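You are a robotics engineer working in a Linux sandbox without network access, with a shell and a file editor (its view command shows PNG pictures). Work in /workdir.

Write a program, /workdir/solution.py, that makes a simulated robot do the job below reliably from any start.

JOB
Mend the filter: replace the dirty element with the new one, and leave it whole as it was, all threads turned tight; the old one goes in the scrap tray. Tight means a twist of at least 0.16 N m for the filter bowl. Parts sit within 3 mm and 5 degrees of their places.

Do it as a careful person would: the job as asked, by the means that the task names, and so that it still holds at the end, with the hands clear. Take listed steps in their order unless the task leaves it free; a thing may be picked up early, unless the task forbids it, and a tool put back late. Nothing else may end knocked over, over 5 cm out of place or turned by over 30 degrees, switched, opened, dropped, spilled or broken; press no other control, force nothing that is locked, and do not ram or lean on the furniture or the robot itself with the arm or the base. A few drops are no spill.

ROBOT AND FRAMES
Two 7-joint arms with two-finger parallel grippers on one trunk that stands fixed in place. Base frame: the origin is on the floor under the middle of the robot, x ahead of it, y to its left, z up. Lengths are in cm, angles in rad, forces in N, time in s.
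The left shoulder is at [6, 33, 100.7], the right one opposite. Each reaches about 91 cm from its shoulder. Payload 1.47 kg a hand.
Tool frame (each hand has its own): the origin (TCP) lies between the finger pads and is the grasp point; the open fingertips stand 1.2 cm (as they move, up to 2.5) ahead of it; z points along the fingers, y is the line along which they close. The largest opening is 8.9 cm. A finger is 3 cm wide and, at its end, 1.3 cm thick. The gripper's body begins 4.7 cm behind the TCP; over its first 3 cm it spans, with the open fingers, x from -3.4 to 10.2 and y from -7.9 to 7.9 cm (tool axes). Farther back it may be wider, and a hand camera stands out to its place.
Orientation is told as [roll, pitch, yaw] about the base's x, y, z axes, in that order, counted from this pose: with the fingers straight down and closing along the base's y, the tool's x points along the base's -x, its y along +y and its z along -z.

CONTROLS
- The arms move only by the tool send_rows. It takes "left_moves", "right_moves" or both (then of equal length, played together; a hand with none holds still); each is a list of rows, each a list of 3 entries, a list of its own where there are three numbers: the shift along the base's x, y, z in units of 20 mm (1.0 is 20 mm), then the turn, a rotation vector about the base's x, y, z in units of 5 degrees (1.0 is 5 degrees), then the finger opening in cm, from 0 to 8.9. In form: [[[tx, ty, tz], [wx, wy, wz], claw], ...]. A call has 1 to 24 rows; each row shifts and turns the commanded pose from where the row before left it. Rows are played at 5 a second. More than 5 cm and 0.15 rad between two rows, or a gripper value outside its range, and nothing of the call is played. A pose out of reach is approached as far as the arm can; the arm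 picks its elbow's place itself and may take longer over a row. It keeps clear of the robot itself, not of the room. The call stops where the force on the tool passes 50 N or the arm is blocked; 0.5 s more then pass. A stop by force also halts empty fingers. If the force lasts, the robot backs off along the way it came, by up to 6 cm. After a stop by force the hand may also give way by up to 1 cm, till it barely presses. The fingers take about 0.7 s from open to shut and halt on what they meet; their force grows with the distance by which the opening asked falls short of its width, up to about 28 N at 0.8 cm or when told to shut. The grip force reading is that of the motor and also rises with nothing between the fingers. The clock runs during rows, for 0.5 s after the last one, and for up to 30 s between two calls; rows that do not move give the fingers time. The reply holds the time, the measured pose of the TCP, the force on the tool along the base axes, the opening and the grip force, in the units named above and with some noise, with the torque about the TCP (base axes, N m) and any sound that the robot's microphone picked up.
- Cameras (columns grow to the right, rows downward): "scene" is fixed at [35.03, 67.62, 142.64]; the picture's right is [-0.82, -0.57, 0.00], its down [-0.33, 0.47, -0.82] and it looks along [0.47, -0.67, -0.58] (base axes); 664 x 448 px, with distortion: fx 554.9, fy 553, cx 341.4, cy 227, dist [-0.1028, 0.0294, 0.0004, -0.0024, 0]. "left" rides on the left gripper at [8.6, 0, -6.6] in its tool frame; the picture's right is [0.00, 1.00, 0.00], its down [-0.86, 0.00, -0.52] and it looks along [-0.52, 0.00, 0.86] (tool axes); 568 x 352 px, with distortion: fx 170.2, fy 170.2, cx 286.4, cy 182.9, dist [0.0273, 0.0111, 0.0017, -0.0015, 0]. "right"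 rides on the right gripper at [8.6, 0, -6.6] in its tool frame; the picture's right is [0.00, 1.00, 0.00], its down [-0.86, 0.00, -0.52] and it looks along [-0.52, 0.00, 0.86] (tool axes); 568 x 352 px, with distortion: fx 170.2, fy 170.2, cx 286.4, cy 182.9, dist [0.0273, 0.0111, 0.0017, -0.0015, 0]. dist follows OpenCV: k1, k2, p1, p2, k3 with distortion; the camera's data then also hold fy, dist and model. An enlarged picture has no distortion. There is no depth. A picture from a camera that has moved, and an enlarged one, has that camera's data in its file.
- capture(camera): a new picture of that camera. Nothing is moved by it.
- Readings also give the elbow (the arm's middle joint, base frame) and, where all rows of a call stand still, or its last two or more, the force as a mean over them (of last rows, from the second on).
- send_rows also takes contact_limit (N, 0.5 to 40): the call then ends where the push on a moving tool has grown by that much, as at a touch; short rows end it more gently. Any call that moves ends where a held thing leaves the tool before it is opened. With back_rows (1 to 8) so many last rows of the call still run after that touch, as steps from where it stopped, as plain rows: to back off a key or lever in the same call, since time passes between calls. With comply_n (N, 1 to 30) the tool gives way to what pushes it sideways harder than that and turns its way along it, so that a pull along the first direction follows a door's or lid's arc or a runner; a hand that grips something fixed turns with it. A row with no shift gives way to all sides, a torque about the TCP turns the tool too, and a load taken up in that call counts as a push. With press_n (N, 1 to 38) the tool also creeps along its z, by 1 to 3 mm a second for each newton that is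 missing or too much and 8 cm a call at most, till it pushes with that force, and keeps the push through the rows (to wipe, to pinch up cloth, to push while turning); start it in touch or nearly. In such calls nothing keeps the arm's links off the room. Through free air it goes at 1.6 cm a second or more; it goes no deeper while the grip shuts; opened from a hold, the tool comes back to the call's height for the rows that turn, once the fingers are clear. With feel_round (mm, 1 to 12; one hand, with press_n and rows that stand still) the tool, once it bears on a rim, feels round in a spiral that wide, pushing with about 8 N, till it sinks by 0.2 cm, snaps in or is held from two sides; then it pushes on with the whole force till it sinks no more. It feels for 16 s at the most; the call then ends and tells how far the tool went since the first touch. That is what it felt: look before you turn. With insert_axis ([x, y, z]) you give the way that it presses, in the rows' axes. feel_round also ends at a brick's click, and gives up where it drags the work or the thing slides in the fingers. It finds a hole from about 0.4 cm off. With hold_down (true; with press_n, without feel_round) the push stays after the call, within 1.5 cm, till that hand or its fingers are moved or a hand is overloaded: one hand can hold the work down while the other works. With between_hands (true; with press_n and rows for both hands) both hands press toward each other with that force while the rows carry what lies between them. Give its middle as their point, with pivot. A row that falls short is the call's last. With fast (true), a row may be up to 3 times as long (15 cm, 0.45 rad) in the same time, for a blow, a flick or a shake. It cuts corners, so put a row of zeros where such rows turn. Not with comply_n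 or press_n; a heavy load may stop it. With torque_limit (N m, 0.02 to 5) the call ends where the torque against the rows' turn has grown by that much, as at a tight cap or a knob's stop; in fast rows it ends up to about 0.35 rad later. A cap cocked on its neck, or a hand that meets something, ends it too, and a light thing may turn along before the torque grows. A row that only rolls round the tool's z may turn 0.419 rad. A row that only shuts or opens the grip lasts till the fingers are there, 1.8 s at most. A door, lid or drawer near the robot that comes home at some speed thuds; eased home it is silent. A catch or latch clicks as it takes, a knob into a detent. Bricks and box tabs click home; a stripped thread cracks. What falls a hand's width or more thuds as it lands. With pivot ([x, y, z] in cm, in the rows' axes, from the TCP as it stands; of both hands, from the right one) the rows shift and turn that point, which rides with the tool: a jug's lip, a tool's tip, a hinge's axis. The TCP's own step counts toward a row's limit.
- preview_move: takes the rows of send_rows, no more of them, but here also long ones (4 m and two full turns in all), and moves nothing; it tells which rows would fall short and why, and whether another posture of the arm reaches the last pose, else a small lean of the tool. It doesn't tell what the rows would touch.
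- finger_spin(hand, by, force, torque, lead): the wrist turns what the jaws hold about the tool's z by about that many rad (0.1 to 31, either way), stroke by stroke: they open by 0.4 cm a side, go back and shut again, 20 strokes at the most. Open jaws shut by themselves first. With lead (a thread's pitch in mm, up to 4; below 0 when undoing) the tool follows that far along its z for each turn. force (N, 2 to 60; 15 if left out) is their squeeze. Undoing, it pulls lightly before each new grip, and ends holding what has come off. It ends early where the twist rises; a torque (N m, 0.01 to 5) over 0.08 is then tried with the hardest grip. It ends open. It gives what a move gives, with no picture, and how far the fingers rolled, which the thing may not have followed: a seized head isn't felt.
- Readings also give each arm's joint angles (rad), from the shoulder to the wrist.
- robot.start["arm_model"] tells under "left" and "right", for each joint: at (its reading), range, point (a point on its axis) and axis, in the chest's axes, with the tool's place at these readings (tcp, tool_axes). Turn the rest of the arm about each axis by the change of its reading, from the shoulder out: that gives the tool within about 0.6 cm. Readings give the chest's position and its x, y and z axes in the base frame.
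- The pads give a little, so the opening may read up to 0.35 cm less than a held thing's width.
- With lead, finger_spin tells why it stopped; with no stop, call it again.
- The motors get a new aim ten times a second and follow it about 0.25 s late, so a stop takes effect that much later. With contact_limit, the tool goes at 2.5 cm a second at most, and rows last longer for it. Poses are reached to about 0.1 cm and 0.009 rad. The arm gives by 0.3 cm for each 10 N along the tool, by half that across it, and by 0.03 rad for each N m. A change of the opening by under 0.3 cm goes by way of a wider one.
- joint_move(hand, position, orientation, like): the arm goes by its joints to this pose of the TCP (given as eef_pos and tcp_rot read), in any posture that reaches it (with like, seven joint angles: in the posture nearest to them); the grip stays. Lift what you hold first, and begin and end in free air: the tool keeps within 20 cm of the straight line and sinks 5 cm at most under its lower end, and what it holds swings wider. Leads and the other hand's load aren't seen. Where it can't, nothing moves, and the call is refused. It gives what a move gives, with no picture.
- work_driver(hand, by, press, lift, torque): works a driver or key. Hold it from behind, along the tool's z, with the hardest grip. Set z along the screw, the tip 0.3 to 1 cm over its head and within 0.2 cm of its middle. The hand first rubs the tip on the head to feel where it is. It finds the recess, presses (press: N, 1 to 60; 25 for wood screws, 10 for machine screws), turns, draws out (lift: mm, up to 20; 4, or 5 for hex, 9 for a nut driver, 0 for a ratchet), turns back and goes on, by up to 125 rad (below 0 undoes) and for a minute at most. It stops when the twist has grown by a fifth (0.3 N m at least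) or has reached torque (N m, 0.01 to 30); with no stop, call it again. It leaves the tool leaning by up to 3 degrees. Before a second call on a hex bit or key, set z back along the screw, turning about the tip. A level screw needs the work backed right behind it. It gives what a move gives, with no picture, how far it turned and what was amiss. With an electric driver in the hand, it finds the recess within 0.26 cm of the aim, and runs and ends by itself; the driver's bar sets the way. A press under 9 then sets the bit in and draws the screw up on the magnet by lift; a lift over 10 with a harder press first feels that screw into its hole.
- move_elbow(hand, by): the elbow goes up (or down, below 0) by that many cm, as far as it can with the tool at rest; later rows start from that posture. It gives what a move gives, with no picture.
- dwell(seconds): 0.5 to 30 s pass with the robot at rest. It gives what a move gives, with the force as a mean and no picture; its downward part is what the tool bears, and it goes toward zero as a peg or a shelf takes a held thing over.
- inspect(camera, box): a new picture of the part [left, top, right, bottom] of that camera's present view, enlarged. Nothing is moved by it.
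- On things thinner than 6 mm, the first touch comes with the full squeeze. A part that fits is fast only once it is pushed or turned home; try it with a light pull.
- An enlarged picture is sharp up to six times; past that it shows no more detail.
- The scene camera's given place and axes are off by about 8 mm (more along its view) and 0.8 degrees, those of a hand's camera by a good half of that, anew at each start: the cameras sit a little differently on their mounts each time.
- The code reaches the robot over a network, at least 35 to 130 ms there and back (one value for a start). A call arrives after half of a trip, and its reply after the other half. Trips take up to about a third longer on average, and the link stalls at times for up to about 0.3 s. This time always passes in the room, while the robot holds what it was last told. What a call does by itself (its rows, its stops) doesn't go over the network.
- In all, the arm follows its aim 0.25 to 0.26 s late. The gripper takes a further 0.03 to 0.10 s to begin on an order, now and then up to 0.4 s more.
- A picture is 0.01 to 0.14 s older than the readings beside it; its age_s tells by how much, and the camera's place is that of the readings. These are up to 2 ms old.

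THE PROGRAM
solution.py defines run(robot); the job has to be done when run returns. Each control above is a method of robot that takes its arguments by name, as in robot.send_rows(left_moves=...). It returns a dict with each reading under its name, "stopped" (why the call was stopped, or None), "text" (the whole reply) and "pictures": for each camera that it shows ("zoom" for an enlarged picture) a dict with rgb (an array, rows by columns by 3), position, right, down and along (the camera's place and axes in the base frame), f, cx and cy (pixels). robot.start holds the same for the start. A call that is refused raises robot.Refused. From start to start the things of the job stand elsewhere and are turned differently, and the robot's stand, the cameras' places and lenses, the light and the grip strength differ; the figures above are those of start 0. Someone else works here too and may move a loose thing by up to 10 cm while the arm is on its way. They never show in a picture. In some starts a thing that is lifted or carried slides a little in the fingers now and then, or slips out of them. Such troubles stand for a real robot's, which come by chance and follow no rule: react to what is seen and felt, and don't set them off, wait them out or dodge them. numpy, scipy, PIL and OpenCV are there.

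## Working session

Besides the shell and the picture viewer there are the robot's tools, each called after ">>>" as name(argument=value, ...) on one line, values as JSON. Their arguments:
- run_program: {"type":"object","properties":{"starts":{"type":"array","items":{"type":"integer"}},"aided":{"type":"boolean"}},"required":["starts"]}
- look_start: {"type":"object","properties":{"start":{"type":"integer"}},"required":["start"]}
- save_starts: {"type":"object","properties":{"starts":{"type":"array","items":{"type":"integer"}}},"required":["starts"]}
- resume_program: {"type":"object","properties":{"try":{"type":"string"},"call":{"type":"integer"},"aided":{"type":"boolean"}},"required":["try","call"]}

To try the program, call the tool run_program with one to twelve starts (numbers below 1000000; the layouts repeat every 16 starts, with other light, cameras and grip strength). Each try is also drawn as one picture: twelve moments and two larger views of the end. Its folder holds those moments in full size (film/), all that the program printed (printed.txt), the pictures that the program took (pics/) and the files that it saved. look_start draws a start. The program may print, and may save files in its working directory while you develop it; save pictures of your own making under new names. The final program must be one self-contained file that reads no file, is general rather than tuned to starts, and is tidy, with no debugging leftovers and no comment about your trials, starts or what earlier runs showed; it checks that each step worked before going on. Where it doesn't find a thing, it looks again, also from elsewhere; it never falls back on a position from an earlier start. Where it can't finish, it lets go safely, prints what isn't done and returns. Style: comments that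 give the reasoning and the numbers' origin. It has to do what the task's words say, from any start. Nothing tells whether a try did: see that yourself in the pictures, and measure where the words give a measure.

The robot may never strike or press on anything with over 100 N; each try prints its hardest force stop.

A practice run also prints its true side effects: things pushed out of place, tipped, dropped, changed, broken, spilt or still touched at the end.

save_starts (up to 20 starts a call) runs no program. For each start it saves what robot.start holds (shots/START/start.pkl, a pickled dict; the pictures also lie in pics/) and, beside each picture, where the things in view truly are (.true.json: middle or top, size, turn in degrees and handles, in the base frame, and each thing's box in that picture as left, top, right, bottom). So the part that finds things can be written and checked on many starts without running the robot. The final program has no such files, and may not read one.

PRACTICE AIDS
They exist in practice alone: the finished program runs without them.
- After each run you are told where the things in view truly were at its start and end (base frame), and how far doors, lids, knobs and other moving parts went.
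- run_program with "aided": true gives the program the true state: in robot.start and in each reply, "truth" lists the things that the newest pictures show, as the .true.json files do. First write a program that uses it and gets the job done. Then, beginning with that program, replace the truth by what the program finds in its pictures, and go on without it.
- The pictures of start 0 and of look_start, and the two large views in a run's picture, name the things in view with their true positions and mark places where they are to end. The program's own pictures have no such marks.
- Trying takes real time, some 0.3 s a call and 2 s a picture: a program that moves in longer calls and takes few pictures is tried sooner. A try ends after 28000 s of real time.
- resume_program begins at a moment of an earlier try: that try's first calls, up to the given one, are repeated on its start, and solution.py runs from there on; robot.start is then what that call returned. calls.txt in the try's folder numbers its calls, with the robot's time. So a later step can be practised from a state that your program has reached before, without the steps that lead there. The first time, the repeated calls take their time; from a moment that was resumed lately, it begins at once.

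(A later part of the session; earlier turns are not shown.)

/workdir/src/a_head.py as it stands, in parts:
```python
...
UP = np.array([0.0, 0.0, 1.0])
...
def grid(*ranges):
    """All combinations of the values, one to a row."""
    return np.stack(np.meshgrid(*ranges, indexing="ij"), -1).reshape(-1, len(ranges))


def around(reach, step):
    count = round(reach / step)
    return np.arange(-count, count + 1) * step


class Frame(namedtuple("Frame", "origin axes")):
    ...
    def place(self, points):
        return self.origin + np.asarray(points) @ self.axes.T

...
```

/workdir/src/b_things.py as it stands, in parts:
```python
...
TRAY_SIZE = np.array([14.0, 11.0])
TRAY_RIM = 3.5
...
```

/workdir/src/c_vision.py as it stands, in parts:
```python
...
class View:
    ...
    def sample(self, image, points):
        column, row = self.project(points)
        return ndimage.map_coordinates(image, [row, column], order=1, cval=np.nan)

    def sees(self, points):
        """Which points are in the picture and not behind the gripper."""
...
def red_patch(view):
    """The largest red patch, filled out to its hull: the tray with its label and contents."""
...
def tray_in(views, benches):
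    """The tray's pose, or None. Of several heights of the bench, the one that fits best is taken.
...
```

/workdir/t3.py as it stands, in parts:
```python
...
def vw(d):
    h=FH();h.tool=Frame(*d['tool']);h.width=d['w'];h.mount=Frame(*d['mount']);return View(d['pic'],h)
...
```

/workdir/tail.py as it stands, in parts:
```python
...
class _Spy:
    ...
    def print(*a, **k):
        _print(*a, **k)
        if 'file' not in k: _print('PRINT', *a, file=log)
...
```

```bash
cd /workdir && cat tail.py sumr.py lg.sh at.sh t3.py dev.py ed.py; ls runs | tail -15; ls runs/019_start47; ./lg.sh runs/019_start47 1 60 220
```

```text
# ======== development wrapper (not part of the final program) ========
import sys, pickle, time, traceback
_run = run
_TN = {'bowl': 'filter bowl', 'new element': 'element', 'dirty element': 'dirty element'}
FAULT = globals().get('FAULT')
class _Spy:
    def __init__(s, robot, log):
        s.r, s.log, s.start, s.Refused, s.T, s.clock, s.job, s.n = robot, log, robot.start, robot.Refused, {}, 0, None, 0
        s.upd(robot.start)
    def upd(s, r):
        for t in r.get('truth', []): s.T[t['name']] = t
        s.clock = r.get('clock', s.clock)
    def __getattr__(s, name):
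        def call(**k):
            if FAULT: k = FAULT(s, name, k) or k
            r = getattr(s.r, name)(**k); s.upd(r); s.n += 1
            if name in ('send_rows', 'joint_move'):
                side = k.get('hand') or ('left' if 'left_moves' in k else 'right')
                extra = [x for x in r['text'].split('\n') if not x.startswith(('clock', 'left_', 'right_', 'chest', 'left joints allow', 'right joints allow', 'stops so far', 'stopped in'))]
                who = [f.name for f in traceback.extract_stack()[:-1] if f.name not in ('play', '<module>', 'run', 'call')][-3:]
                print(s.n, s.clock, side[0], '/'.join(who), len(k.get(side + '_moves', [])), r[side + '_eef_pos'], r[side + '_tcp_rot'], 'F', r[side + '_contact_force'], 'Tz', r[side + '_torque'][2], 'w', r[side + '_grip_width'], 'q', [r[side + '_joint angles'][i] for i in (0, 4, 5, 6)], ('STOP ' + r['stopped'][:110]) if r['stopped'] else '', ('>> ' + ' | '.join(extra)[:300]) if extra else '', file=s.log)
            return r
        return call
def run(robot):
    global fit, print
    log = open('log.txt', 'w'); spy = _Spy(robot, log); D = []
    _fit = fit; _print = print
    def print(*a, **k):
        _print(*a, **k)
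        if 'file' not in k: _print('PRINT', *a, file=log)
    def fit(views, shape, pose, free, calibrate=False):
        out, share = _fit(views, shape, pose, free, calibrate)
        t = spy.T.get(_TN[shape.name]); who = traceback.extract_stack()[-2].name
        err = np.round(middle(shape, out) - t['centre'], 2).tolist() if t else None
        print('   FIT', len(D), who, shape.name, views[0].hand.side, 'share %.2f' % share, np.round(middle(shape, out), 2).tolist(), 'tilt %.1f' % math.degrees(math.acos(min(1, out.z[2]))), 'err', err, t and (t['tilt'], t['yaw']), ('mount', np.round(views[0].hand.mount.origin, 2).tolist()) if calibrate else '', file=log)
        v = views[-1]
        if who == 'check_load' and t: print('      INHAND true', np.round((np.array(t['centre']) - v.tool.origin) @ v.tool.axes, 2).tolist(), 'was', np.round((middle(shape, v.tool @ v.hand.load.pose) - v.tool.origin) @ v.tool.axes, 2).tolist(), 'tool tilt %.1f' % math.degrees(math.acos(min(1, -v.tool.z[2]))), file=log)
        D.append(dict(who=who, shape=shape.name, side=v.hand.side, pic=v.picture, tool=tuple(v.tool), w=v.opening, mount=tuple(v.hand.mount), guess=tuple(pose), free=free, pose=tuple(out), share=share, truth=t, clock=spy.clock))
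        return out, share
    _look = Hand.look
    def look(self):
        v = _look(self)
        D.append(dict(who='look', side=self.side, pic=v.picture, tool=tuple(v.tool), w=v.opening, mount=tuple(self.mount), all=dict(spy.T), clock=spy.clock))
        return v
    Hand.look = look
    _felt = Hand.twist_felt
    def felt(self):
        t = _felt(self); print('   TWIST %.3f' % t, spy.T.get('filter bowl'), file=log); return t
    Hand.twist_felt = felt
    _init = Job.__init__
    def init(self, r): _init(self, r); spy.job = self
    Job.__init__ = init
    try:
        _run(spy)
    except Exception:
        traceback.print_exc(file=sys.stdout); traceback.print_exc(file=log)
    pickle.dump(D, open('data.pkl', 'wb')); log.close()
import sys,re,glob,numpy as np
# one line per run: what the log says
for f in sorted(sum([glob.glob(a) for a in sys.argv[1:]],[]),key=lambda f:(f[:8],int(f.split('start')[-1]))):
    L=open(f+'/log.txt').read().split('\n')
    sh={};err=[];sl=[];odd=[];q0=0;q6=0;F=0;Tz=0
    for l in L:
        m=re.match(r'\s+FIT \d+ (\w+) (bowl|new element|dirty element) (\w+) share ([\d.]+) .* err (\[.*?\]|None)',l)
        if m:
            sh.setdefault(m[1][:3],[]).append(float(m[4]))
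        m=re.match(r'\s+INHAND true (\[.*?\]) was (\[.*?\])',l)
        if m:
            d=np.subtract(eval(m[1]),eval(m[2]))
            if np.linalg.norm(d)>.3: sl.append(d.round(1).tolist())
        m=re.match(r'(\d+) [\d.]+ \w (\S+) .* F (\[.*?\]) Tz (\S+) .* q (\[.*?\])(.*)',l)
        if m:
            q=eval(m[5]);q0=max(q0,abs(q[0]));q6=max(q6,abs(q[3]));F=max(F,np.linalg.norm(eval(m[3])));Tz=max(Tz,abs(float(m[4])))
            if '>>' in m[6] and 'STOP' not in m[6]: odd.append(m[1]+':'+m[6].strip()[:50])
            if 'STOP' in m[6] and not m[2].endswith('put/probe'): odd.append(m[1]+':'+m[2].split('/',1)[-1]+' '+m[6].split('): ')[-1][:30])
        if l.startswith('PRINT') and 'done:' not in l[:12] and 'turned down' not in l: odd.append(l[6:90])
    s=np.array(sh.get('spo',[0]))
    print(f[5:],'spots',len(s),'miss',(s<=.5).sum(),'lowest hit %.2f'%s[s>.5].min(initial=9),'top miss %.2f'%s[s<=.5].max(initial=0),'load',sh.get('che'),'slid',sl,'q0 %.1f q6 %.2f F %.0f Tz %.2f'%(q0,q6,F,Tz),odd)
#!/bin/bash
# compact log view: lg.sh dir from to
sed -n "${2:-1},${3:-9999}p" $1/log.txt | sed -e 's/stopped in row \([0-9]*\) (\(left\|right\) hand): /r\1 /' -e 's/the force on the tool changed by as much as was asked.*/touch/' -e 's/, /,/g' | cut -c1-${4:-200}
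#!/bin/bash
# at.sh dir pattern before after : log lines round the first match
n=$(grep -n -- "$2" $1/log.txt | head -1 | cut -d: -f1); ./lg.sh $1 $((n-$3>0?n-$3:1)) $((n+$4)) ${5:-330} | sed -e "s/'name.*'centre'//" -e "s/'size[^]]*\]//" -e 's/the commanded pose is now the measured one//' -e 's/approached as far as the arm can//'
from dev import *
SH={'bowl':BOWL,'new element':NEW,'dirty element':OLD}
def vw(d):
    h=FH();h.tool=Frame(*d['tool']);h.width=d['w'];h.mount=Frame(*d['mount']);return View(d['pic'],h)
if __name__=='__main__':
    D=pickle.load(open(sys.argv[1]+'/data.pkl','rb'));ims=[]
    for i in map(int,sys.argv[2:]):
        d=D[i];v=vw(d)
        if d['who']=='look': ims.append(np.ascontiguousarray(v.picture['rgb'][:,:,::-1]));continue
        print(i,d['who'],d['share'],v.picture['rgb'].shape,d['truth'])
        ims.append(overlay(v,SH[d['shape']],Frame(*d['pose'])))
    montage(ims,'v/a.png',3,1)
import glob,pickle,os,sys
def source(): return ''.join(open(f).read() for f in sorted(glob.glob('/workdir/src/*.py')))
exec(compile(source(),'/workdir/_all.py','exec'));open('/workdir/_all.py','w').write(source())
np.set_printoptions(precision=2,suppress=True,linewidth=170)
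from mont import montage
class FH:
    def __init__(s,p=None,R=None,w=8.9): s.mount=Frame(np.zeros(3),np.eye(3));s.tool=Frame(p,R);s.width=w
def mkview(d,key='zoom',hand=None):
    hand=hand or FH();hand.tool=Frame(np.array(d['p']),np.array(d['R']));hand.width=float(d['w']);return View(d[key],hand)
TN={'bowl':'filter bowl','new element':'element','dirty element':'dirty element'}
def tpose(d,sh): return upright(np.array(d['truth'][TN[sh.name]]['centre'])-[0,0,sh.length/2])
def overlay(v,sh,pose):
    im=np.ascontiguousarray(v.picture['rgb'][:,:,::-1]).copy();p,n,s=edges(v,sh,pose,.1)
    for u,w,ss in zip(*v.project(p),s): cv2.circle(im,(int(round(u)),int(round(w))),1,(0,255,0) if abs(ss)<.06 else (0,0,255),-1)
    return im
def drawbox(im,v,box,c=(0,255,255)):
    P=box.frame.place(grid(*zip(box.low,box.high)))
    for i in range(8):
        for b in(1,2,4):
            if not i&b:
                L=P[i]+np.linspace(0,1,12)[:,None]*(P[i|b]-P[i]);u,w=v.project(L)
                if ((L-v.camera.origin)@v.camera.z).min()>1: cv2.polylines(im,[np.c_[u,w].round().astype(np.int32)],False,c,1,cv2.LINE_AA)
def sub(f,*pairs):
    f='/workdir/'+f;s=open(f).read()
    for a,b in pairs:
        assert s.count(a)==1,(f,s.count(a),a)
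        s=s.replace(a,b)
    open(f,'w').write(s)
018_start41
018_start42
018_start43
019_start33
019_start35
019_start36
019_start37
019_start39
019_start40
019_start44
019_start45
019_start46
019_start47
019_start48
019_start49
calls.txt
data.pkl
film
film.png
log.txt
pics
printed.txt
solution.py
1 6.5 l persist/survey/unfold 0 [42.03,32.97,105.69] [-0.002,-0.002,0.4] F [0.1,-0.4,-0.1] Tz 0.02 w 8.86 q [0.188,-0.061,1.367,-2.681]  
2 8.7 r persist/survey/unfold 0 [41.99,-33.03,105.7] [-0.004,0.0,-0.398] F [0.4,0.2,0.1] Tz -0.01 w 8.87 q [0.194,-0.066,1.37,-2.681]  
3 11.1 l survey/travel/move 5 [57.07,20.07,105.76] [-0.001,0.002,0.15] F [-0.4,0.4,-0.7] Tz 0.0 w 8.86 q [0.304,0.014,1.398,-2.752]  
6 14.2 l survey/travel/move 5 [57.02,-0.02,105.67] [0.004,0.001,-0.176] F [-0.8,-0.1,-0.6] Tz 0.03 w 8.86 q [0.506,-0.056,1.539,-2.714]  
   FIT 3 spot bowl left share 0.20 [75.0,-1.54,70.96] tilt 0.0 err [6.5,-0.54,-12.04] (0,-90.0) 
   FIT 5 spot bowl left share 0.22 [74.93,-1.54,71.1] tilt 0.0 err [6.43,-0.54,-11.9] (0,-90.0) 
15 25.2 l find/travel/move 5 [57.08,19.99,105.7] [-0.003,-0.002,0.146] F [0.4,-0.5,-0.2] Tz 0.0 w 8.86 q [0.255,0.003,1.393,-2.749]  
   FIT 7 spot bowl left share 0.22 [74.53,-6.35,72.02] tilt 0.0 err [6.03,-5.35,-10.98] (0,-90.0) 
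   FIT 8 spot bowl left share 0.22 [70.29,-1.55,72.29] tilt 0.0 err [1.79,-0.55,-10.71] (0,-90.0) 
   FIT 9 spot bowl left share 0.17 [76.68,-0.43,72.53] tilt 0.0 err [8.18,0.57,-10.47] (0,-90.0) 
   FIT 10 spot bowl left share 0.22 [39.44,44.22,71.37] tilt 0.0 err [-29.06,45.22,-11.63] (0,-90.0) 
22 31.9 l find/travel/move 5 [57.15,0.07,105.7] [0.002,0.004,-0.173] F [-0.6,0.2,-0.4] Tz -0.01 w 8.86 q [0.469,-0.079,1.545,-2.702]  
   FIT 12 spot bowl left share 0.26 [74.66,-1.52,71.52] tilt 0.0 err [6.16,-0.52,-11.48] (0,-90.0) 
   FIT 13 spot bowl left share 0.16 [47.09,40.83,70.52] tilt 0.0 err [-21.41,41.83,-12.48] (0,-90.0) 
27 38.8 l find/travel/move 11 [57.13,40.96,105.66] [0.002,-0.002,0.555] F [-0.2,-0.1,-0.5] Tz -0.01 w 8.86 q [0.023,0.024,1.384,-2.759]  
   FIT 15 spot bowl left share 0.09 [37.89,60.89,71.8] tilt 0.0 err [-30.61,61.89,-11.2] (0,-90.0) 
   FIT 16 spot bowl left share 0.08 [36.62,58.22,70.39] tilt 0.0 err [-31.88,59.22,-12.61] (0,-90.0) 
   FIT 17 spot bowl left share 0.12 [68.53,0.88,68.96] tilt 0.0 err [0.03,1.88,-14.04] (0,-90.0) 
33 44.6 l park/travel/move 6 [42.06,32.96,105.73] [0.002,-0.001,1.197] F [-0.6,0.1,0.4] Tz 0.0 w 8.86 q [0.07,-0.024,1.37,-1.92]  
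34 46.3 l travel/park/unfold 0 [42.02,32.97,105.71] [0.004,0.0,0.403] F [0.2,-0.5,0.3] Tz 0.01 w 8.86 q [0.171,-0.058,1.37,-2.683]  
35 48.7 r find/travel/move 5 [57.0,-20.16,105.85] [-0.002,-0.005,-0.148] F [-0.1,-1.0,-0.7] Tz 0.03 w 8.87 q [0.312,0.009,1.393,-2.752]  
   FIT 19 spot bowl right share 0.25 [74.27,2.4,72.88] tilt 0.0 err [5.77,3.4,-10.12] (0,-90.0) 
   FIT 20 spot bowl right share 0.21 [79.41,-1.41,69.15] tilt 0.0 err [10.91,-0.41,-13.85] (0,-90.0) 
   FIT 21 spot bowl right share 0.24 [71.75,-0.87,69.84] tilt 0.0 err [3.25,0.13,-13.16] (0,-90.0) 
   FIT 22 spot bowl right share 0.11 [78.49,-4.4,70.82] tilt 0.0 err [9.99,-3.4,-12.18] (0,-90.0) 
42 54.8 r find/travel/move 5 [56.93,-0.07,105.71] [-0.003,0.002,0.173] F [-0.3,0.8,0.1] Tz 0.0 w 8.87 q [0.508,-0.052,1.539,-2.714]  
   FIT 24 spot bowl right share 0.26 [75.25,-1.87,71.62] tilt 0.0 err [6.75,-0.87,-11.38] (0,-90.0) 
   FIT 25 spot bowl right share 0.14 [85.67,27.13,68.8] tilt 0.0 err [17.17,28.13,-14.2] (0,-90.0) 
   FIT 26 spot bowl right share 0.25 [70.73,-1.64,72.97] tilt 0.0 err [2.23,-0.64,-10.03] (0,-90.0) 
48 62.0 r find/travel/move 11 [56.98,-40.85,105.79] [0.006,0.001,-0.557] F [-0.3,-0.1,0.4] Tz -0.02 w 8.87 q [0.024,0.03,1.388,-2.761]  
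   FIT 28 spot bowl right share 0.20 [77.22,-7.72,72.49] tilt 0.0 err [8.72,-6.72,-10.51] (0,-90.0) 
   FIT 29 spot bowl right share 0.19 [76.77,-3.89,68.88] tilt 0.0 err [8.27,-2.89,-14.12] (0,-90.0) 
   FIT 30 spot bowl right share 0.18 [76.65,-0.57,72.33] tilt 0.0 err [8.15,0.43,-10.67] (0,-90.0) 
   FIT 31 spot bowl right share 0.24 [69.61,-0.43,73.74] tilt 0.0 err [1.11,0.57,-9.26] (0,-90.0) 
55 68.9 r park/travel/move 6 [42.12,-33.13,105.77] [0.002,-0.005,-1.201] F [-0.6,0.3,-0.1] Tz 0.01 w 8.87 q [0.112,-0.04,1.367,-1.906]  
56 71.3 r travel/park/unfold 0 [41.98,-33.03,105.67] [0.003,0.002,-0.398] F [0.4,0.1,-0.4] Tz -0.03 w 8.87 q [0.166,-0.052,1.368,-2.693]  
57 76.1 l find/travel/move 20 [64.04,19.98,105.69] [0.0,-0.003,2.92] F [-0.2,1.0,0.4] Tz 0.01 w 8.86 q [0.237,0.012,1.508,-0.007]  
   FIT 33 spot bowl left share 0.26 [67.04,-5.97,73.07] tilt 0.0 err [-1.46,-4.97,-9.93] (0,-90.0) 
   FIT 34 spot bowl left share 0.09 [45.87,49.67,70.46] tilt 0.0 err [-22.63,50.67,-12.54] (0,-90.0) 
   FIT 35 spot bowl left share 0.19 [65.37,-12.51,70.6] tilt 0.0 err [-3.13,-11.51,-12.4] (0,-90.0) 
   FIT 36 spot bowl left share 0.08 [61.27,-17.88,72.12] tilt 0.0 err [-7.23,-16.88,-10.88] (0,-90.0) 
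64 82.0 l find/travel/move 5 [64.05,-0.01,105.72] [0.0,0.068,2.623] F [-0.2,0.4,-0.8] Tz -0.01 w 8.86 q [0.49,-0.054,1.644,0.016]  
65 82.8 l find/travel/move 1 [64.03,-0.04,105.68] [0.002,0.068,2.623] F [0.9,0.2,-0.2] Tz -0.02 w 8.86 q [0.49,-0.052,1.642,0.016]  
   FIT 38 spot bowl left share 0.18 [42.41,-2.08,70.12] tilt 0.0 err [-26.09,-1.08,-12.88] (0,-90.0) 
   FIT 39 spot bowl left share 0.23 [74.24,-3.45,72.25] tilt 0.0 err [5.74,-2.45,-10.75] (0,-90.0) 
   FIT 40 spot bowl left share 0.19 [88.92,27.86,69.11] tilt 0.0 err [20.42,28.86,-13.89] (0,-90.0) 
   FIT 41 spot bowl left share 0.51 [67.84,-0.49,72.2] tilt 0.0 err [-0.66,0.51,-10.8] (0,-90.0) 
72 92.6 l calibrate/travel/move 23 [63.58,1.84,105.68] [-0.211,-0.457,-0.051] F [0.8,0.5,-0.1] Tz 0.01 w 8.86 q [0.052,-0.194,0.738,-2.625]  
73 95.4 l calibrate/travel/move 7 [63.61,1.67,81.12] [-0.208,-0.459,-0.051] F [-0.4,-0.2,0.0] Tz 0.01 w 8.86 q [0.237,-0.536,0.173,-2.335]  
   FIT 43 spot bowl left share 0.13 [69.26,-1.24,70.91] tilt 0.0 err [0.76,-0.24,-12.09] (0,-90.0) 
   FIT 44 spot bowl left share 0.17 [86.94,-3.63,69.62] tilt 0.0 err [18.44,-2.63,-13.38] (0,-90.0) 
   FIT 45 spot bowl left share 0.20 [90.03,-13.94,71.13] tilt 0.0 err [21.53,-12.94,-11.87] (0,-90.0) 
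   FIT 46 spot bowl left share 0.15 [87.45,-24.02,69.81] tilt 0.0 err [18.95,-23.02,-13.19] (0,-90.0) 
   FIT 47 spot bowl left share 0.23 [66.32,-35.54,70.46] tilt 0.0 err [-2.18,-34.54,-12.54] (0,-90.0) 
81 101.0 l calibrate/travel/move 1 [63.55,1.76,82.19] [-0.208,-0.459,-0.051] F [-0.2,0.2,-0.2] Tz -0.03 w 8.86 q [0.218,-0.525,0.194,-2.347]  
82 104.2 l calibrate/travel/move 13 [67.56,-0.78,82.91] [-0.018,-0.004,1.199] F [-11.6,2.9,8.6] Tz -0.01 w 8.86 q [0.456,-0.094,1.199,-1.401]  
83 105.1 l calibrate/travel/move 1 [67.77,-0.85,82.86] [-0.011,0.003,1.206] F [-17.1,2.6,16.0] Tz -0.01 w 8.86 q [0.454,-0.089,1.223,-1.401]  
   FIT 49 spot bowl left share 0.22 [67.3,-1.38,74.96] tilt 0.0 err [-1.2,-0.38,-8.14] (0,-15.0) 
   FIT 50 spot bowl left share 0.21 [76.51,27.43,70.27] tilt 0.0 err [8.01,28.43,-12.83] (0,-15.0) 
   FIT 51 spot bowl left share 0.26 [90.4,23.67,70.13] tilt 0.0 err [21.9,24.67,-12.97] (0,-15.0) 
```

```bash
cd /workdir && python3 t3.py runs/019_start47 0 1 && cat > t6.py <<'E'
from t3 import *
D=pickle.load(open(sys.argv[1]+'/data.pkl','rb'))
V=[vw(D[i]) for i in (0,1)]
for b in np.arange(60,84,1.0):
    patches=[red_patch(v) for v in V]
    spots = V[0].tool.origin * (1, 1, 0) + grid(around(40, 0.4), around(56, 0.4), [0]);inside=spots
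    for (view, patch), z in itertools.product(zip(V, patches), (b + TRAY_RIM, b)):
        widened = patch if z > b else ndimage.maximum_filter(patch, 5)
        inside = inside[view.sample(widened, inside + z * UP) > 0.5]
    if len(inside)>10: print(b,cv2.minAreaRect(inside[:, :2].astype(np.float32)))
print(D[0]['all'].get('scrap tray'))
E
python3 t6.py runs/019_start47
```

```text
60.0 ((66.05999755859375, -31.73999786376953), (8.399995803833008, 16.39999771118164), 90.0)
61.0 ((65.66000366210938, -31.34000015258789), (17.200000762939453, 9.19999885559082), -0.0)
62.0 ((65.18830108642578, -33.78905487060547), (12.432456970214844, 13.753408432006836), 60.94540023803711)
63.0 ((64.5826416015625, -33.31924819946289), (13.442596435546875, 13.63685417175293), 60.94538879394531)
64.0 ((64.0199966430664, -32.659996032714844), (14.189571380615234, 13.197299003601074), 60.25513458251953)
65.0 ((63.706153869628906, -31.709232330322266), (14.04073429107666, 13.098072052001953), 60.255123138427734)
66.0 ((63.429229736328125, -30.69384765625), (13.84227180480957, 12.998844146728516), 60.25513458251953)
67.0 ((63.130592346191406, -29.622358322143555), (13.51408863067627, 12.828097343444824), 59.036251068115234)
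68.0 ((62.8541145324707, -28.61646842956543), (13.17109489440918, 12.690901756286621), 59.036251068115234)
69.0 ((62.58331298828125, -27.52859878540039), (12.956681251525879, 12.524797439575195), 59.7435302734375)
70.0 ((62.35999298095703, -26.43999671936035), (12.553694725036621, 12.347902297973633), 59.036224365234375)
71.0 ((62.14823532104492, -25.39293670654297), (12.073501586914062, 12.279300689697266), 59.03623962402344)
72.0 ((61.87763977050781, -24.310585021972656), (11.73050594329834, 11.936306953430176), 59.036251068115234)
73.0 ((61.54822540283203, -23.192934036254883), (11.387507438659668, 11.593307495117188), 59.036224365234375)
74.0 ((61.24822998046875, -22.092939376831055), (11.044508934020996, 11.044512748718262), 59.0362548828125)
75.0 ((60.91407775878906, -21.127124786376953), (10.298516273498535, 10.481945991516113), 58.39252471923828)
76.0 ((60.559993743896484, -20.239994049072266), (9.535325050354004, 9.87832260131836), 59.036251068115234)
77.0 ((60.2015380859375, -19.392309188842773), (8.831273078918457, 9.178573608398438), 60.25509262084961)
78.0 ((59.865882873535156, -18.463531494140625), (7.8889384269714355, 8.64353084564209), 59.03627014160156)
79.0 ((59.55411148071289, -17.51647186279297), (7.271542072296143, 8.09473705291748), 59.036251068115234)
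80.0 ((59.177642822265625, -16.610586166381836), (6.516946792602539, 7.477337837219238), 59.036224365234375)
81.0 ((58.783531188964844, -15.734119415283203), (5.693754196166992, 6.722745895385742), 59.03622055053711)
82.0 ((58.4541130065918, -14.816473007202148), (4.870562553405762, 6.173948287963867), 59.036224365234375)
83.0 ((58.04823684692383, -13.892942428588867), (4.115965843200684, 5.487953186035156), 59.036251068115234)
{'name': 'scrap tray', 'centre': [60.6, -24.3, 75.7], 'size': [14.0, 11.0, 3.5], 'yaw': -120.0, 'tilt': 0, 'foot_top_z': [74.0, 77.5]}
```

View /workdir/v/a.png

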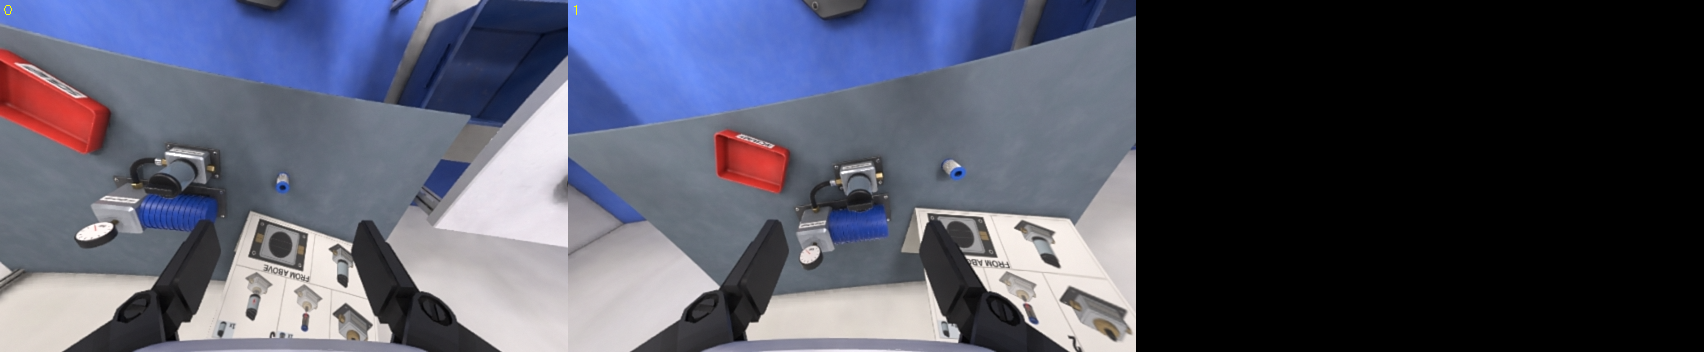

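```bash
cd /workdir && ./at.sh runs/019_start35 "left the fingers" 14 12 260; echo; ./at.sh runs/019_start48 "left the fingers" 10 22 260; python3 sumr.py 'runs/018*' 'runs/019*' | cut -c1-330
```

```text
74 115.5 l unscrew/wind/roll 18 [68.56,8.91,84.0] [0.0,-0.003,-1.002] F [1.7,-1.7,-0.3] Tz 0.05 w 5.18 q [0.845,0.74,1.271,2.175]  
75 116.9 l wind/grip_bowl/set_fingers 3 [68.57,8.98,84.0] [0.0,-0.003,-1.002] F [0.8,1.1,0.0] Tz 0.03 w 6.59 q [0.843,0.74,1.271,2.173]  
76 120.4 l wind/grip_bowl/roll 14 [68.55,9.0,84.13] [0.002,-0.003,0.278] F [0.5,-0.2,0.7] Tz 0.01 w 6.59 q [0.368,-0.003,1.122,-2.494]  
77 121.2 l grip_bowl/creep_to/move 1 [68.51,9.02,84.05] [0.004,-0.002,0.279] F [-0.2,0.5,0.2] Tz 0.01 w 6.59 q [0.368,-0.003,1.121,-2.494]  
78 122.7 l grip_bowl/grip/set_fingers 3 [68.51,8.99,84.06] [0.002,-0.002,0.279] F [-1.0,0.5,0.5] Tz 0.03 w 5.2 q [0.367,-0.002,1.121,-2.494]  
79 127.0 l unscrew/wind/roll 18 [68.49,8.98,84.22] [0.002,-0.004,-1.004] F [-0.2,-0.8,-0.4] Tz -0.05 w 5.2 q [0.841,0.726,1.265,2.176]  
80 128.5 l wind/grip_bowl/set_fingers 3 [68.49,8.99,84.22] [0.002,-0.004,-1.004] F [0.1,-0.1,0.2] Tz 0.06 w 6.56 q [0.841,0.724,1.265,2.176]  
81 132.0 l wind/grip_bowl/roll 14 [68.56,9.13,84.17] [0.002,-0.001,0.278] F [-0.1,-0.2,-0.3] Tz 0.05 w 6.56 q [0.372,0.007,1.124,-2.503]  
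82 133.1 l wind/grip_bowl/creep_to 3 [68.51,8.91,84.22] [0.0,-0.001,0.279] F [-0.4,0.8,-0.5] Tz -0.01 w 6.56 q [0.375,0.007,1.124,-2.498]  
83 134.4 l grip_bowl/grip/set_fingers 3 [68.49,8.99,84.21] [0.003,-0.002,0.281] F [0.8,3.0,3.2] Tz -0.01 w 5.17 q [0.375,0.007,1.126,-2.496]  
84 138.4 l unscrew/wind/roll 17 [68.47,8.92,84.33] [0.005,0.007,-1.345] F [1.4,2.4,1.4] Tz -0.02 w 5.17 q [0.819,0.661,1.251,1.862]  
85 139.9 l take_bowl_off/unscrew/probe 5 [68.59,8.87,85.9] [0.002,0.002,-1.353] F [0.1,0.8,0.4] Tz 0.02 w 5.17 q [0.806,0.651,1.285,1.864]  
86 142.1 l put/travel/move 3 [68.49,8.93,91.68] [0.0,0.005,-1.352] F [-0.5,0.0,-0.3] Tz 0.02 w 5.17 q [0.789,0.635,1.419,1.887]  
87 147.3 l put/travel/move 19 [56.54,7.9,91.95] [0.003,0.0,2.307] F [0.9,0.0,-0.6] Tz 0.02 w 0.02 q [0.878,0.209,1.086,-0.511] STOP r19 the held thing left the tool;  >> heard: thud,thud
PRINT the bowl has left the fingers
88 148.6 l persist/recover/set_fingers 3 [56.54,7.9,91.96] [0.003,0.0,2.307] F [-0.1,-0.6,0.1] Tz -0.01 w 1.01 q [0.878,0.209,1.086,-0.511]  
89 152.4 l persist/recover/probe 8 [56.47,8.01,99.96] [0.003,0.0,2.307] F [-0.3,0.1,-0.2] Tz 0.0 w 1.01 q [0.864,0.164,1.288,-0.48]  
90 154.2 l persist/recover/set_fingers 3 [56.47,8.0,99.96] [0.003,0.0,2.307] F [-0.5,-0.8,-0.4] Tz 0.01 w 8.85 q [0.864,0.164,1.288,-0.48]  
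   FIT 25 spot bowl left share 0.00 [55.18,7.76,78.4] tilt 0.0 err [9.38,20.76,75.7] (90,31.0) 
   FIT 26 spot bowl left share 0.26 [44.4,1.41,78.39] tilt 0.0 err [-1.4,14.41,75.69] (90,31.0) 
   FIT 27 spot bowl left share 0.19 [40.82,1.3,78.72] tilt 0.0 err [-4.98,14.3,76.02] (90,31.0) 
   FIT 28 spot bowl left share 0.15 [29.2,30.03,78.7] tilt 0.0 err [-16.6,43.03,76.0] (90,31.0) 
   FIT 29 spot bowl left share 0.19 [68.68,9.0,83.87] tilt 2.0 err [22.88,22.0,81.17] (90,31.0) 
   FIT 30 spot bowl left share 0.12 [40.66,1.44,76.58] tilt 90.0 err [-5.14,14.44,73.88] (90,31.0) 
   FIT 31 spot bowl left share 0.28 [73.1,7.67,76.89] tilt 90.0 err [27.3,20.67,74.19] (90,31.0) 
   FIT 32 spot bowl left share 0.45 [47.32,28.55,76.6] tilt 90.0 err [1.52,41.55,73.9] (90,31.0) 
   FIT 33 spot bowl left share 0.42 [45.34,23.23,76.57] tilt 90.0 err [-0.46,36.23,73.87] (90,31.0) 

139 213.4 l take/travel/move 6 [73.01,20.71,82.91] [0.0,0.005,0.269] F [1.0,-1.0,1.6] Tz 0.01 w 7.53 q [0.234,0.084,1.152,-2.731]  
140 214.8 l carry/take/set_fingers 3 [72.98,20.71,82.88] [0.003,-0.004,0.269] F [0.2,0.1,-0.3] Tz -0.02 w 5.25 q [0.239,0.079,1.138,-2.728]  
   FIT 39 spot new element left share 0.96 [73.01,20.56,76.6] tilt 0.0 err [0.11,0.06,0.1] (0,51.0) 
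144 216.8 l take/travel/move 1 [73.04,20.63,82.87] [0.003,-0.002,0.269] F [0.1,-0.8,0.3] Tz -0.01 w 5.25 q [0.239,0.079,1.14,-2.726]  
145 217.6 l take/travel/move 1 [73.03,20.63,82.64] [0.003,-0.002,0.269] F [0.2,1.0,-0.7] Tz 0.01 w 5.25 q [0.239,0.079,1.136,-2.726]  
146 220.3 l carry/take/probe 11 [73.05,20.61,77.39] [0.003,-0.004,0.269] F [-0.7,-0.3,0.6] Tz 0.01 w 5.25 q [0.232,0.075,1.035,-2.724]  
   FIT 41 spot new element left share 0.98 [72.96,20.54,76.66] tilt 0.0 err [0.06,0.04,0.16] (0,51.0) 
150 223.1 l take/grip/set_fingers 3 [73.04,20.61,77.36] [0.003,-0.004,0.269] F [-0.8,0.1,0.2] Tz 0.02 w 3.07 q [0.234,0.075,1.033,-2.724]  
151 224.4 l carry/take/probe 4 [73.0,20.57,79.37] [0.003,-0.002,0.269] F [-0.9,-0.5,-0.3] Tz 0.01 w 3.07 q [0.232,0.068,1.07,-2.721]  
152 226.0 l put/travel/move 4 [72.98,20.48,87.01] [-0.002,0.002,0.269] F [1.2,0.1,0.3] Tz -0.03 w 0.0 q [0.22,0.056,1.234,-2.714]  
PRINT the new element has left the fingers
153 227.3 l persist/recover/set_fingers 3 [72.98,20.47,87.03] [-0.002,0.002,0.269] F [0.6,-0.9,0.3] Tz -0.02 w 1.02 q [0.222,0.056,1.234,-2.714]  
154 231.1 l persist/recover/probe 8 [73.0,20.56,94.84] [-0.002,0.002,0.269] F [-0.8,0.8,-0.1] Tz 0.02 w 1.02 q [0.23,0.082,1.456,-2.721]  
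155 232.8 l persist/recover/set_fingers 3 [73.0,20.55,94.87] [-0.002,0.002,0.269] F [0.0,0.0,0.3] Tz 0.01 w 8.83 q [0.23,0.082,1.457,-2.721]  
   FIT 43 spot new element left share 0.95 [74.23,21.12,76.47] tilt 0.0 err [0.13,0.02,-0.03] (0,59.0) 
159 237.2 l take/travel/move 1 [74.24,21.05,94.89] [-0.003,0.002,0.268] F [-0.3,0.1,1.1] Tz -0.03 w 8.83 q [0.204,0.086,1.546,-2.726]  
160 238.7 l take/travel/move 4 [74.27,21.08,82.53] [-0.002,0.002,0.269] F [0.3,-0.3,0.1] Tz 0.03 w 8.83 q [0.213,0.072,1.185,-2.731]  
161 240.3 l carry/take/set_fingers 3 [74.27,21.1,82.5] [-0.002,0.002,0.269] F [-0.3,0.4,1.1] Tz 0.05 w 5.25 q [0.213,0.072,1.185,-2.731]  
   FIT 45 spot new element left share 0.97 [74.18,21.15,76.59] tilt 0.0 err [0.08,0.05,0.09] (0,59.0) 
165 242.2 l take/travel/move 1 [74.26,21.12,82.75] [-0.002,0.002,0.269] F [-0.1,0.1,0.4] Tz -0.02 w 5.25 q [0.213,0.072,1.187,-2.731]  
166 243.0 l take/travel/move 1 [74.18,21.17,82.68] [-0.002,0.003,0.269] F [-0.3,-0.5,-0.1] Tz -0.03 w 5.25 q [0.211,0.072,1.185,-2.733]  
167 245.7 l carry/take/probe 11 [74.15,21.16,77.34] [-0.002,0.003,0.269] F [0.9,1.1,-0.2] Tz 0.0 w 5.25 q [0.208,0.066,1.08,-2.731]  
   FIT 47 spot new element left share 1.00 [74.17,21.12,76.63] tilt 0.0 err [0.07,0.02,0.13] (0,59.0) 
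171 248.5 l take/grip/set_fingers 3 [74.12,21.21,77.36] [-0.002,0.002,0.268] F [0.3,0.8,-0.1] Tz 0.01 w 3.01 q [0.206,0.066,1.079,-2.731]  
172 249.9 l carry/take/probe 4 [74.08,21.17,79.34] [-0.002,0.002,0.269] F [0.3,-0.2,0.2] Tz -0.01 w 3.01 q [0.23,0.103,1.114,-2.747]  
173 252.1 l put/travel/move 4 [74.15,21.21,86.83] [-0.002,0.002,0.269] F [-0.4,0.2,-0.5] Tz 0.0 w 3.01 q [0.218,0.084,1.278,-2.737]  
174 255.0 l put/travel/move 8 [68.46,3.97,86.92] [-0.004,0.002,0.014] F [0.1,-0.8,-0.4] Tz -0.01 w 3.01 q [0.435,0.005,1.264,-2.695]  
   FIT 49 check_load new element left share 0.98 [68.49,4.02,86.63] tilt 0.2 err [0.09,0.02,0.13] (0,46.0) 
      INHAND true [0.07,0.03,0.41] was [-0.02,-0.0,0.73] tool tilt 0.3
178 256.9 l carry/put/move 1 [68.51,3.96,86.48] [-0.004,0.002,0.014] F [-0.6,-0.6,0.5] Tz -0.02 w 3.01 q [0.433,0.003,1.253,-2.695]  
179 258.1 l carry/put/probe 3 [68.48,3.94,85.18] [-0.004,0.002,0.012] F [0.2,-0.1,0.2] Tz 0.0 w 3.01 q [0.456,0.037,1.222,-2.71]  
180 261.5 l carry/put/probe 16 [68.5,3.95,82.43] [-0.003,0.001,0.014] F [0.8,-0.3,0.8] Tz 0.02 w 3.01 q [0.452,0.031,1.164,-2.707] STOP r14 touch
181 262.8 l put/let_go/set_fingers 3 [68.43,3.88,82.45] [-0.003,0.001,0.014] F [-0.3,0.0,0.4] Tz 0.03 w 5.31 q [0.452,0.031,1.162,-2.707]  
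018_start32 spots 21 miss 0 lowest hit 0.65 top miss 0.00 load [0.42, 0.96, 0.86, 0.57] slid [] q0 1.2 q6 2.75 F 5 Tz 0.29 []
018_start33 spots 20 miss 0 lowest hit 0.62 top miss 0.00 load [0.72, 0.91, 0.91, 0.94, 0.67] slid [[0.0, -0.0, 1.8], [-0.2, -0.0, 0.3]] q0 1.3 q6 2.76 F 8 Tz 0.27 ['159:>> the left tool went since the first touch: [0.14', 'the left hand did not get where it was sent']
018_start34 spots 21 miss 0 lowest hit 0.62 top miss 0.00 load [0.67, 0.77, 0.87, 0.71, 0.67] slid [] q0 1.2 q6 2.75 F 7 Tz 0.26 ['167:carry/put it sank and bears again, or is']
018_start35 spots 21 miss 0 lowest hit 0.62 top miss 0.00 load [0.86, 0.9, 0.86, 0.55] slid [[0.0, -0.0, 1.3]] q0 1.2 q6 2.75 F 7 Tz 0.29 ['the bowl has left the fingers']
018_start36 spots 21 miss 0 lowest hit 0.65 top miss 0.00 load [0.81, 0.92, 0.96, 0.77] slid [[-0.0, 0.0, 0.8]] q0 1.2 q6 2.76 F 7 Tz 0.24 []
018_start37 spots 21 miss 0 lowest hit 0.60 top miss 0.00 load [0.59, 0.52, 0.91, 0.92, 0.66, 0.73] slid [[-0.2, 0.1, 0.4], [0.1, -0.0, 1.2], [-0.1, 0.0, 0.6]] q0 1.3 q6 2.75 F 16 Tz 0.38 ['190:>> the left tool went since the first touch: [0.01', 'the left hand did not get where it was sent', '459:wind/roll the torque grew by th
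018_start38 spots 21 miss 0 lowest hit 0.62 top miss 0.00 load [0.82, 0.91, 0.98, 0.54, 0.73] slid [[-0.1, -0.1, 0.3], [-0.2, -0.0, 0.4]] q0 1.2 q6 2.75 F 7 Tz 0.33 []
018_start39 spots 25 miss 1 lowest hit 0.68 top miss 0.06 load [0.75, 0.82, 0.83, 0.51] slid [[-0.1, 0.1, -0.3]] q0 1.2 q6 2.76 F 4 Tz 0.27 ['153:travel/move the held thing left the tool; ', 'the new element has left the fingers']
018_start40 spots 34 miss 4 lowest hit 0.65 top miss 0.14 load [0.77, 0.79, 0.83, 0.77, 1.0, 0.96, 0.46] slid [[0.3, -0.0, -0.6], [-0.2, -0.1, 0.4]] q0 1.2 q6 2.75 F 5 Tz 0.30 ['195:travel/move the held thing left the tool; ', 'the new element has left the fingers']
018_start41 spots 21 miss 0 lowest hit 0.68 top miss 0.00 load [0.65, 0.77, 0.97, 0.71] slid [] q0 1.2 q6 2.75 F 4 Tz 0.29 []
018_start42 spots 21 miss 0 lowest hit 0.65 top miss 0.00 load [0.75, 0.95, 0.95, 0.66] slid [] q0 1.3 q6 2.74 F 4 Tz 0.30 []
018_start43 spots 21 miss 0 lowest hit 0.65 top miss 0.00 load [0.68, 0.67, 0.98, 0.52] slid [] q0 0.9 q6 2.75 F 8 Tz 0.28 []
019_start33 spots 21 miss 0 lowest hit 0.62 top miss 0.00 load [0.5, 0.73, 0.96, 0.75] slid [] q0 0.9 q6 2.75 F 5 Tz 0.40 []
019_start35 spots 207 miss 188 lowest hit 0.62 top miss 0.50 load None slid [] q0 1.0 q6 2.81 F 4 Tz 0.06 ['87:travel/move the held thing left the tool; ', 'the bowl has left the fingers', 'stopped, as the bowl could not be put in its place. Not done: take the bowl off; put']
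019_start36 spots 21 miss 0 lowest hit 0.68 top miss 0.00 load [0.85, 0.87, 0.98, 0.81] slid [[-0.0, -0.0, 0.4]] q0 0.9 q6 2.75 F 5 Tz 0.31 []
019_start37 spots 21 miss 0 lowest hit 0.62 top miss 0.00 load [0.75, 0.93, 0.91, 0.97, 0.48] slid [[0.0, -0.1, 2.1], [-0.1, 0.1, 0.3]] q0 0.9 q6 2.75 F 6 Tz 0.29 ['161:carry/put it sank and bears again, or is']
019_start39 spots 21 miss 0 lowest hit 0.60 top miss 0.00 load [0.51, 0.81, 0.9, 0.86, 0.82] slid [[0.0, 0.0, 1.8]] q0 0.9 q6 2.75 F 6 Tz 0.27 ['167:carry/put it sank and bears again, or is']
019_start40 spots 23 miss 1 lowest hit 0.65 top miss 0.00 load [0.78, 0.81, 0.86, 0.85, 0.8] slid [] q0 0.9 q6 2.81 F 7 Tz 0.28 ['171:carry/put it sank and bears again, or is']
019_start44 spots 21 miss 0 lowest hit 0.57 top miss 0.00 load [0.8, 0.96, 0.99, 0.93, 0.75] slid [[-0.0, 0.0, 0.8], [-0.2, 0.0, 0.2]] q0 0.9 q6 2.75 F 11 Tz 0.28 ['159:>> the left tool went since the first touch: [0.06']
019_start45 spots 21 miss 0 lowest hit 0.65 top miss 0.00 load [0.63, 0.95, 0.91, 0.88, 0.76] slid [[-0.1, 0.0, 0.8], [-0.3, -0.1, 0.2], [0.0, 0.0, 0.6]] q0 0.9 q6 2.76 F 4 Tz 0.28 ['164:carry/put it sank and bears again, or is']
019_start46 spots 21 miss 0 lowest hit 0.65 top miss 0.00 load [0.59, 0.91, 0.93, 0.87, 0.79] slid [] q0 0.9 q6 2.75 F 6 Tz 0.30 ['168:carry/put it sank and bears again, or is']
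019_start47 spots 50 miss 49 lowest hit 0.51 top miss 0.40 load None slid [] q0 0.7 q6 2.76 F 28 Tz 0.05 ['stopped, as the left camera does not show the bowl from enough sides. Not done: find', 'the hands are not clear, as the left hand did not get where it was sent']
019_start48 spots 24 miss 0 lowest hit 0.65 top miss 0.00 load [0.68, 1.0, 0.98, 0.8] slid [[0.1, 0.0, -0.3]] q0 0.9 q6 2.75 F 4 Tz 0.28 ['the new element has left the fingers']
019_start49 spots 21 miss 0 lowest hit 0.65 top miss 0.00 load [0.62, 0.7, 0.99, 0.69] slid [] q0 0.9 q6 2.75 F 5 Tz 0.27 []
```

```bash
cd /workdir && cat > t6.py <<'E'
from t3 import *
for f in sorted(glob.glob('runs/01[789]_*/data.pkl')):
    D=pickle.load(open(f,'rb'));out=[]
    L=[d for d in D if d['who']=='look' and abs(d['tool'][0][2]-105.7)<.5][:(12 if '019_start47' in f else 2)]
    for d in L:
        v=vw(d);t=tray_in([v],100.7-np.arange(10,45,.5));T=D[1]['all'].get('scrap tray') or D[0]['all'].get('scrap tray')
        if t is None: out.append(None);continue
        c=t.place(grid(*[(-s/2-1,s/2+1) for s in TRAY_SIZE],(0,TRAY_RIM)))
        out.append((bool(v.sees(c).all()),(t.origin-np.array(T['centre'])+[0,0,1.7]).round(1).tolist()))
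    print(f[5:17],T['centre'],out)
E
python3 t6.py
```

```text
017_start16/ [62.3, -18.3, 75.7] [(False, [-0.4, -0.1, 0.2]), (True, [-0.9, 0.3, 0.7])]
017_start21/ [61.1, -13.6, 75.7] [(True, [-0.7, 0.6, 0.7]), (True, [-1.0, 0.7, 1.2])]
017_start22/ [61.9, -14.6, 75.7] [(True, [-0.6, 0.3, 0.2]), (True, [-1.0, 0.8, 1.2])]
017_start23/ [72.0, -24.4, 75.7] [(False, [-0.9, 1.1, 0.7]), (False, [-1.5, 1.3, 1.7])]
017_start26/ [67.9, -13.8, 75.7] [(True, [-0.6, 1.5, 1.2]), (True, [-0.7, 1.3, 1.7])]
017_start27/ [70.3, -23.0, 75.7] [(False, [-0.5, 1.0, 0.7]), (False, [-1.2, 1.3, 1.7])]
018_start32/ [62.3, -18.3, 75.7] [(True, [-0.7, 0.7, 0.2]), (True, [-0.9, 0.8, 0.7])]
018_start33/ [61.0, -12.1, 75.7] [(True, [-0.2, 0.3, 1.2]), (True, [-0.6, 0.4, 1.7])]
018_start34/ [60.8, -19.1, 75.7] [(False, [0.7, 1.3, 0.7]), (True, [0.6, 0.9, 1.2])]
018_start35/ [67.0, -20.7, 75.7] [(False, [-1.3, 0.9, 0.7]), (True, [-1.6, 1.3, 1.2])]
018_start36/ [63.1, -8.5, 75.7] [(True, [-0.1, 0.4, 1.2]), (True, [-0.8, 0.2, 1.7])]
018_start37/ [61.1, -13.6, 75.7] [(True, [-0.4, 0.3, 0.2]), (True, [-0.8, 0.7, 1.2])]
018_start38/ [61.9, -14.6, 75.7] [(True, [-0.5, 0.8, 1.2]), (True, [-1.0, 0.9, 2.2])]
018_start39/ [72.0, -24.4, 75.7] [(False, [-1.2, 0.7, 1.7]), (False, [-1.7, 0.9, 1.7])]
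018_start40/ [67.2, -14.3, 75.7] [(True, [-1.1, 0.7, 1.2]), (True, [-1.2, 0.3, 1.2])]
018_start41/ [61.8, -16.1, 75.7] [(False, [-1.4, 0.4, 1.2]), (True, [-1.7, 0.7, 1.7])]
018_start42/ [67.9, -13.8, 75.7] [(True, [-0.5, 1.1, 1.2]), (True, [-0.6, 0.9, 1.7])]
018_start43/ [70.3, -23.0, 75.7] [(False, [-0.9, 1.0, 1.2]), (False, [-1.6, 1.4, 2.2])]
019_start33/ [61.0, -12.1, 75.7] [(True, [-0.2, 0.4, 1.2]), (True, [-0.6, 0.4, 1.7])]
019_start35/ [67.0, -20.7, 75.7] [(False, [-1.3, 0.9, 0.7]), (True, [-1.6, 1.3, 1.2])]
019_start36/ [63.1, -8.5, 75.7] [(True, [-0.0, 0.4, 1.2]), (True, [-0.8, 0.2, 1.7])]
019_start37/ [61.1, -13.6, 75.7] [(True, [-0.4, 0.3, 0.2]), (True, [-0.8, 0.7, 1.2])]
019_start39/ [72.0, -24.4, 75.7] [(False, [-1.2, 0.7, 1.7]), (False, [-1.8, 1.0, 1.7])]
019_start40/ [67.2, -14.3, 75.7] [(True, [-1.1, 0.7, 1.2]), (True, [-1.2, 0.3, 1.2])]
019_start44/ [70.4, -9.6, 75.7] [(True, [-0.5, 0.7, 0.7]), (True, [-1.1, 0.6, 1.7])]
019_start45/ [69.1, -21.9, 75.7] [(False, [-0.6, 0.7, 0.2]), (True, [-1.0, 1.2, 1.2])]
019_start46/ [63.1, -25.6, 75.7] [(False, [2.7, -5.0, -6.3]), (True, [-0.8, 0.8, 1.2])]
019_start47/ [60.6, -24.3, 75.7] [None, (True, [-0.4, 1.6, 1.2]), (True, [-0.1, 1.2, 0.7]), (True, [-0.1, 1.2, 0.7]), None, (True, [-0.3, 1.6, 1.2]), None, (True, [-0.2, -0.7, 1.2]), (True, [0.2, 0.2, 1.2]), (True, [-0.3, -1.7, 0.7]), None, (True, [0.1, 0.5, 0.7])]
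019_start48/ [62.3, -18.3, 75.7] [(True, [-0.4, 0.5, 1.2]), (True, [-0.7, 0.4, 1.2])]
019_start49/ [61.0, -12.1, 75.7] [(True, [-0.2, 0.7, 1.2]), (True, [-0.4, 0.5, 1.2])]
```

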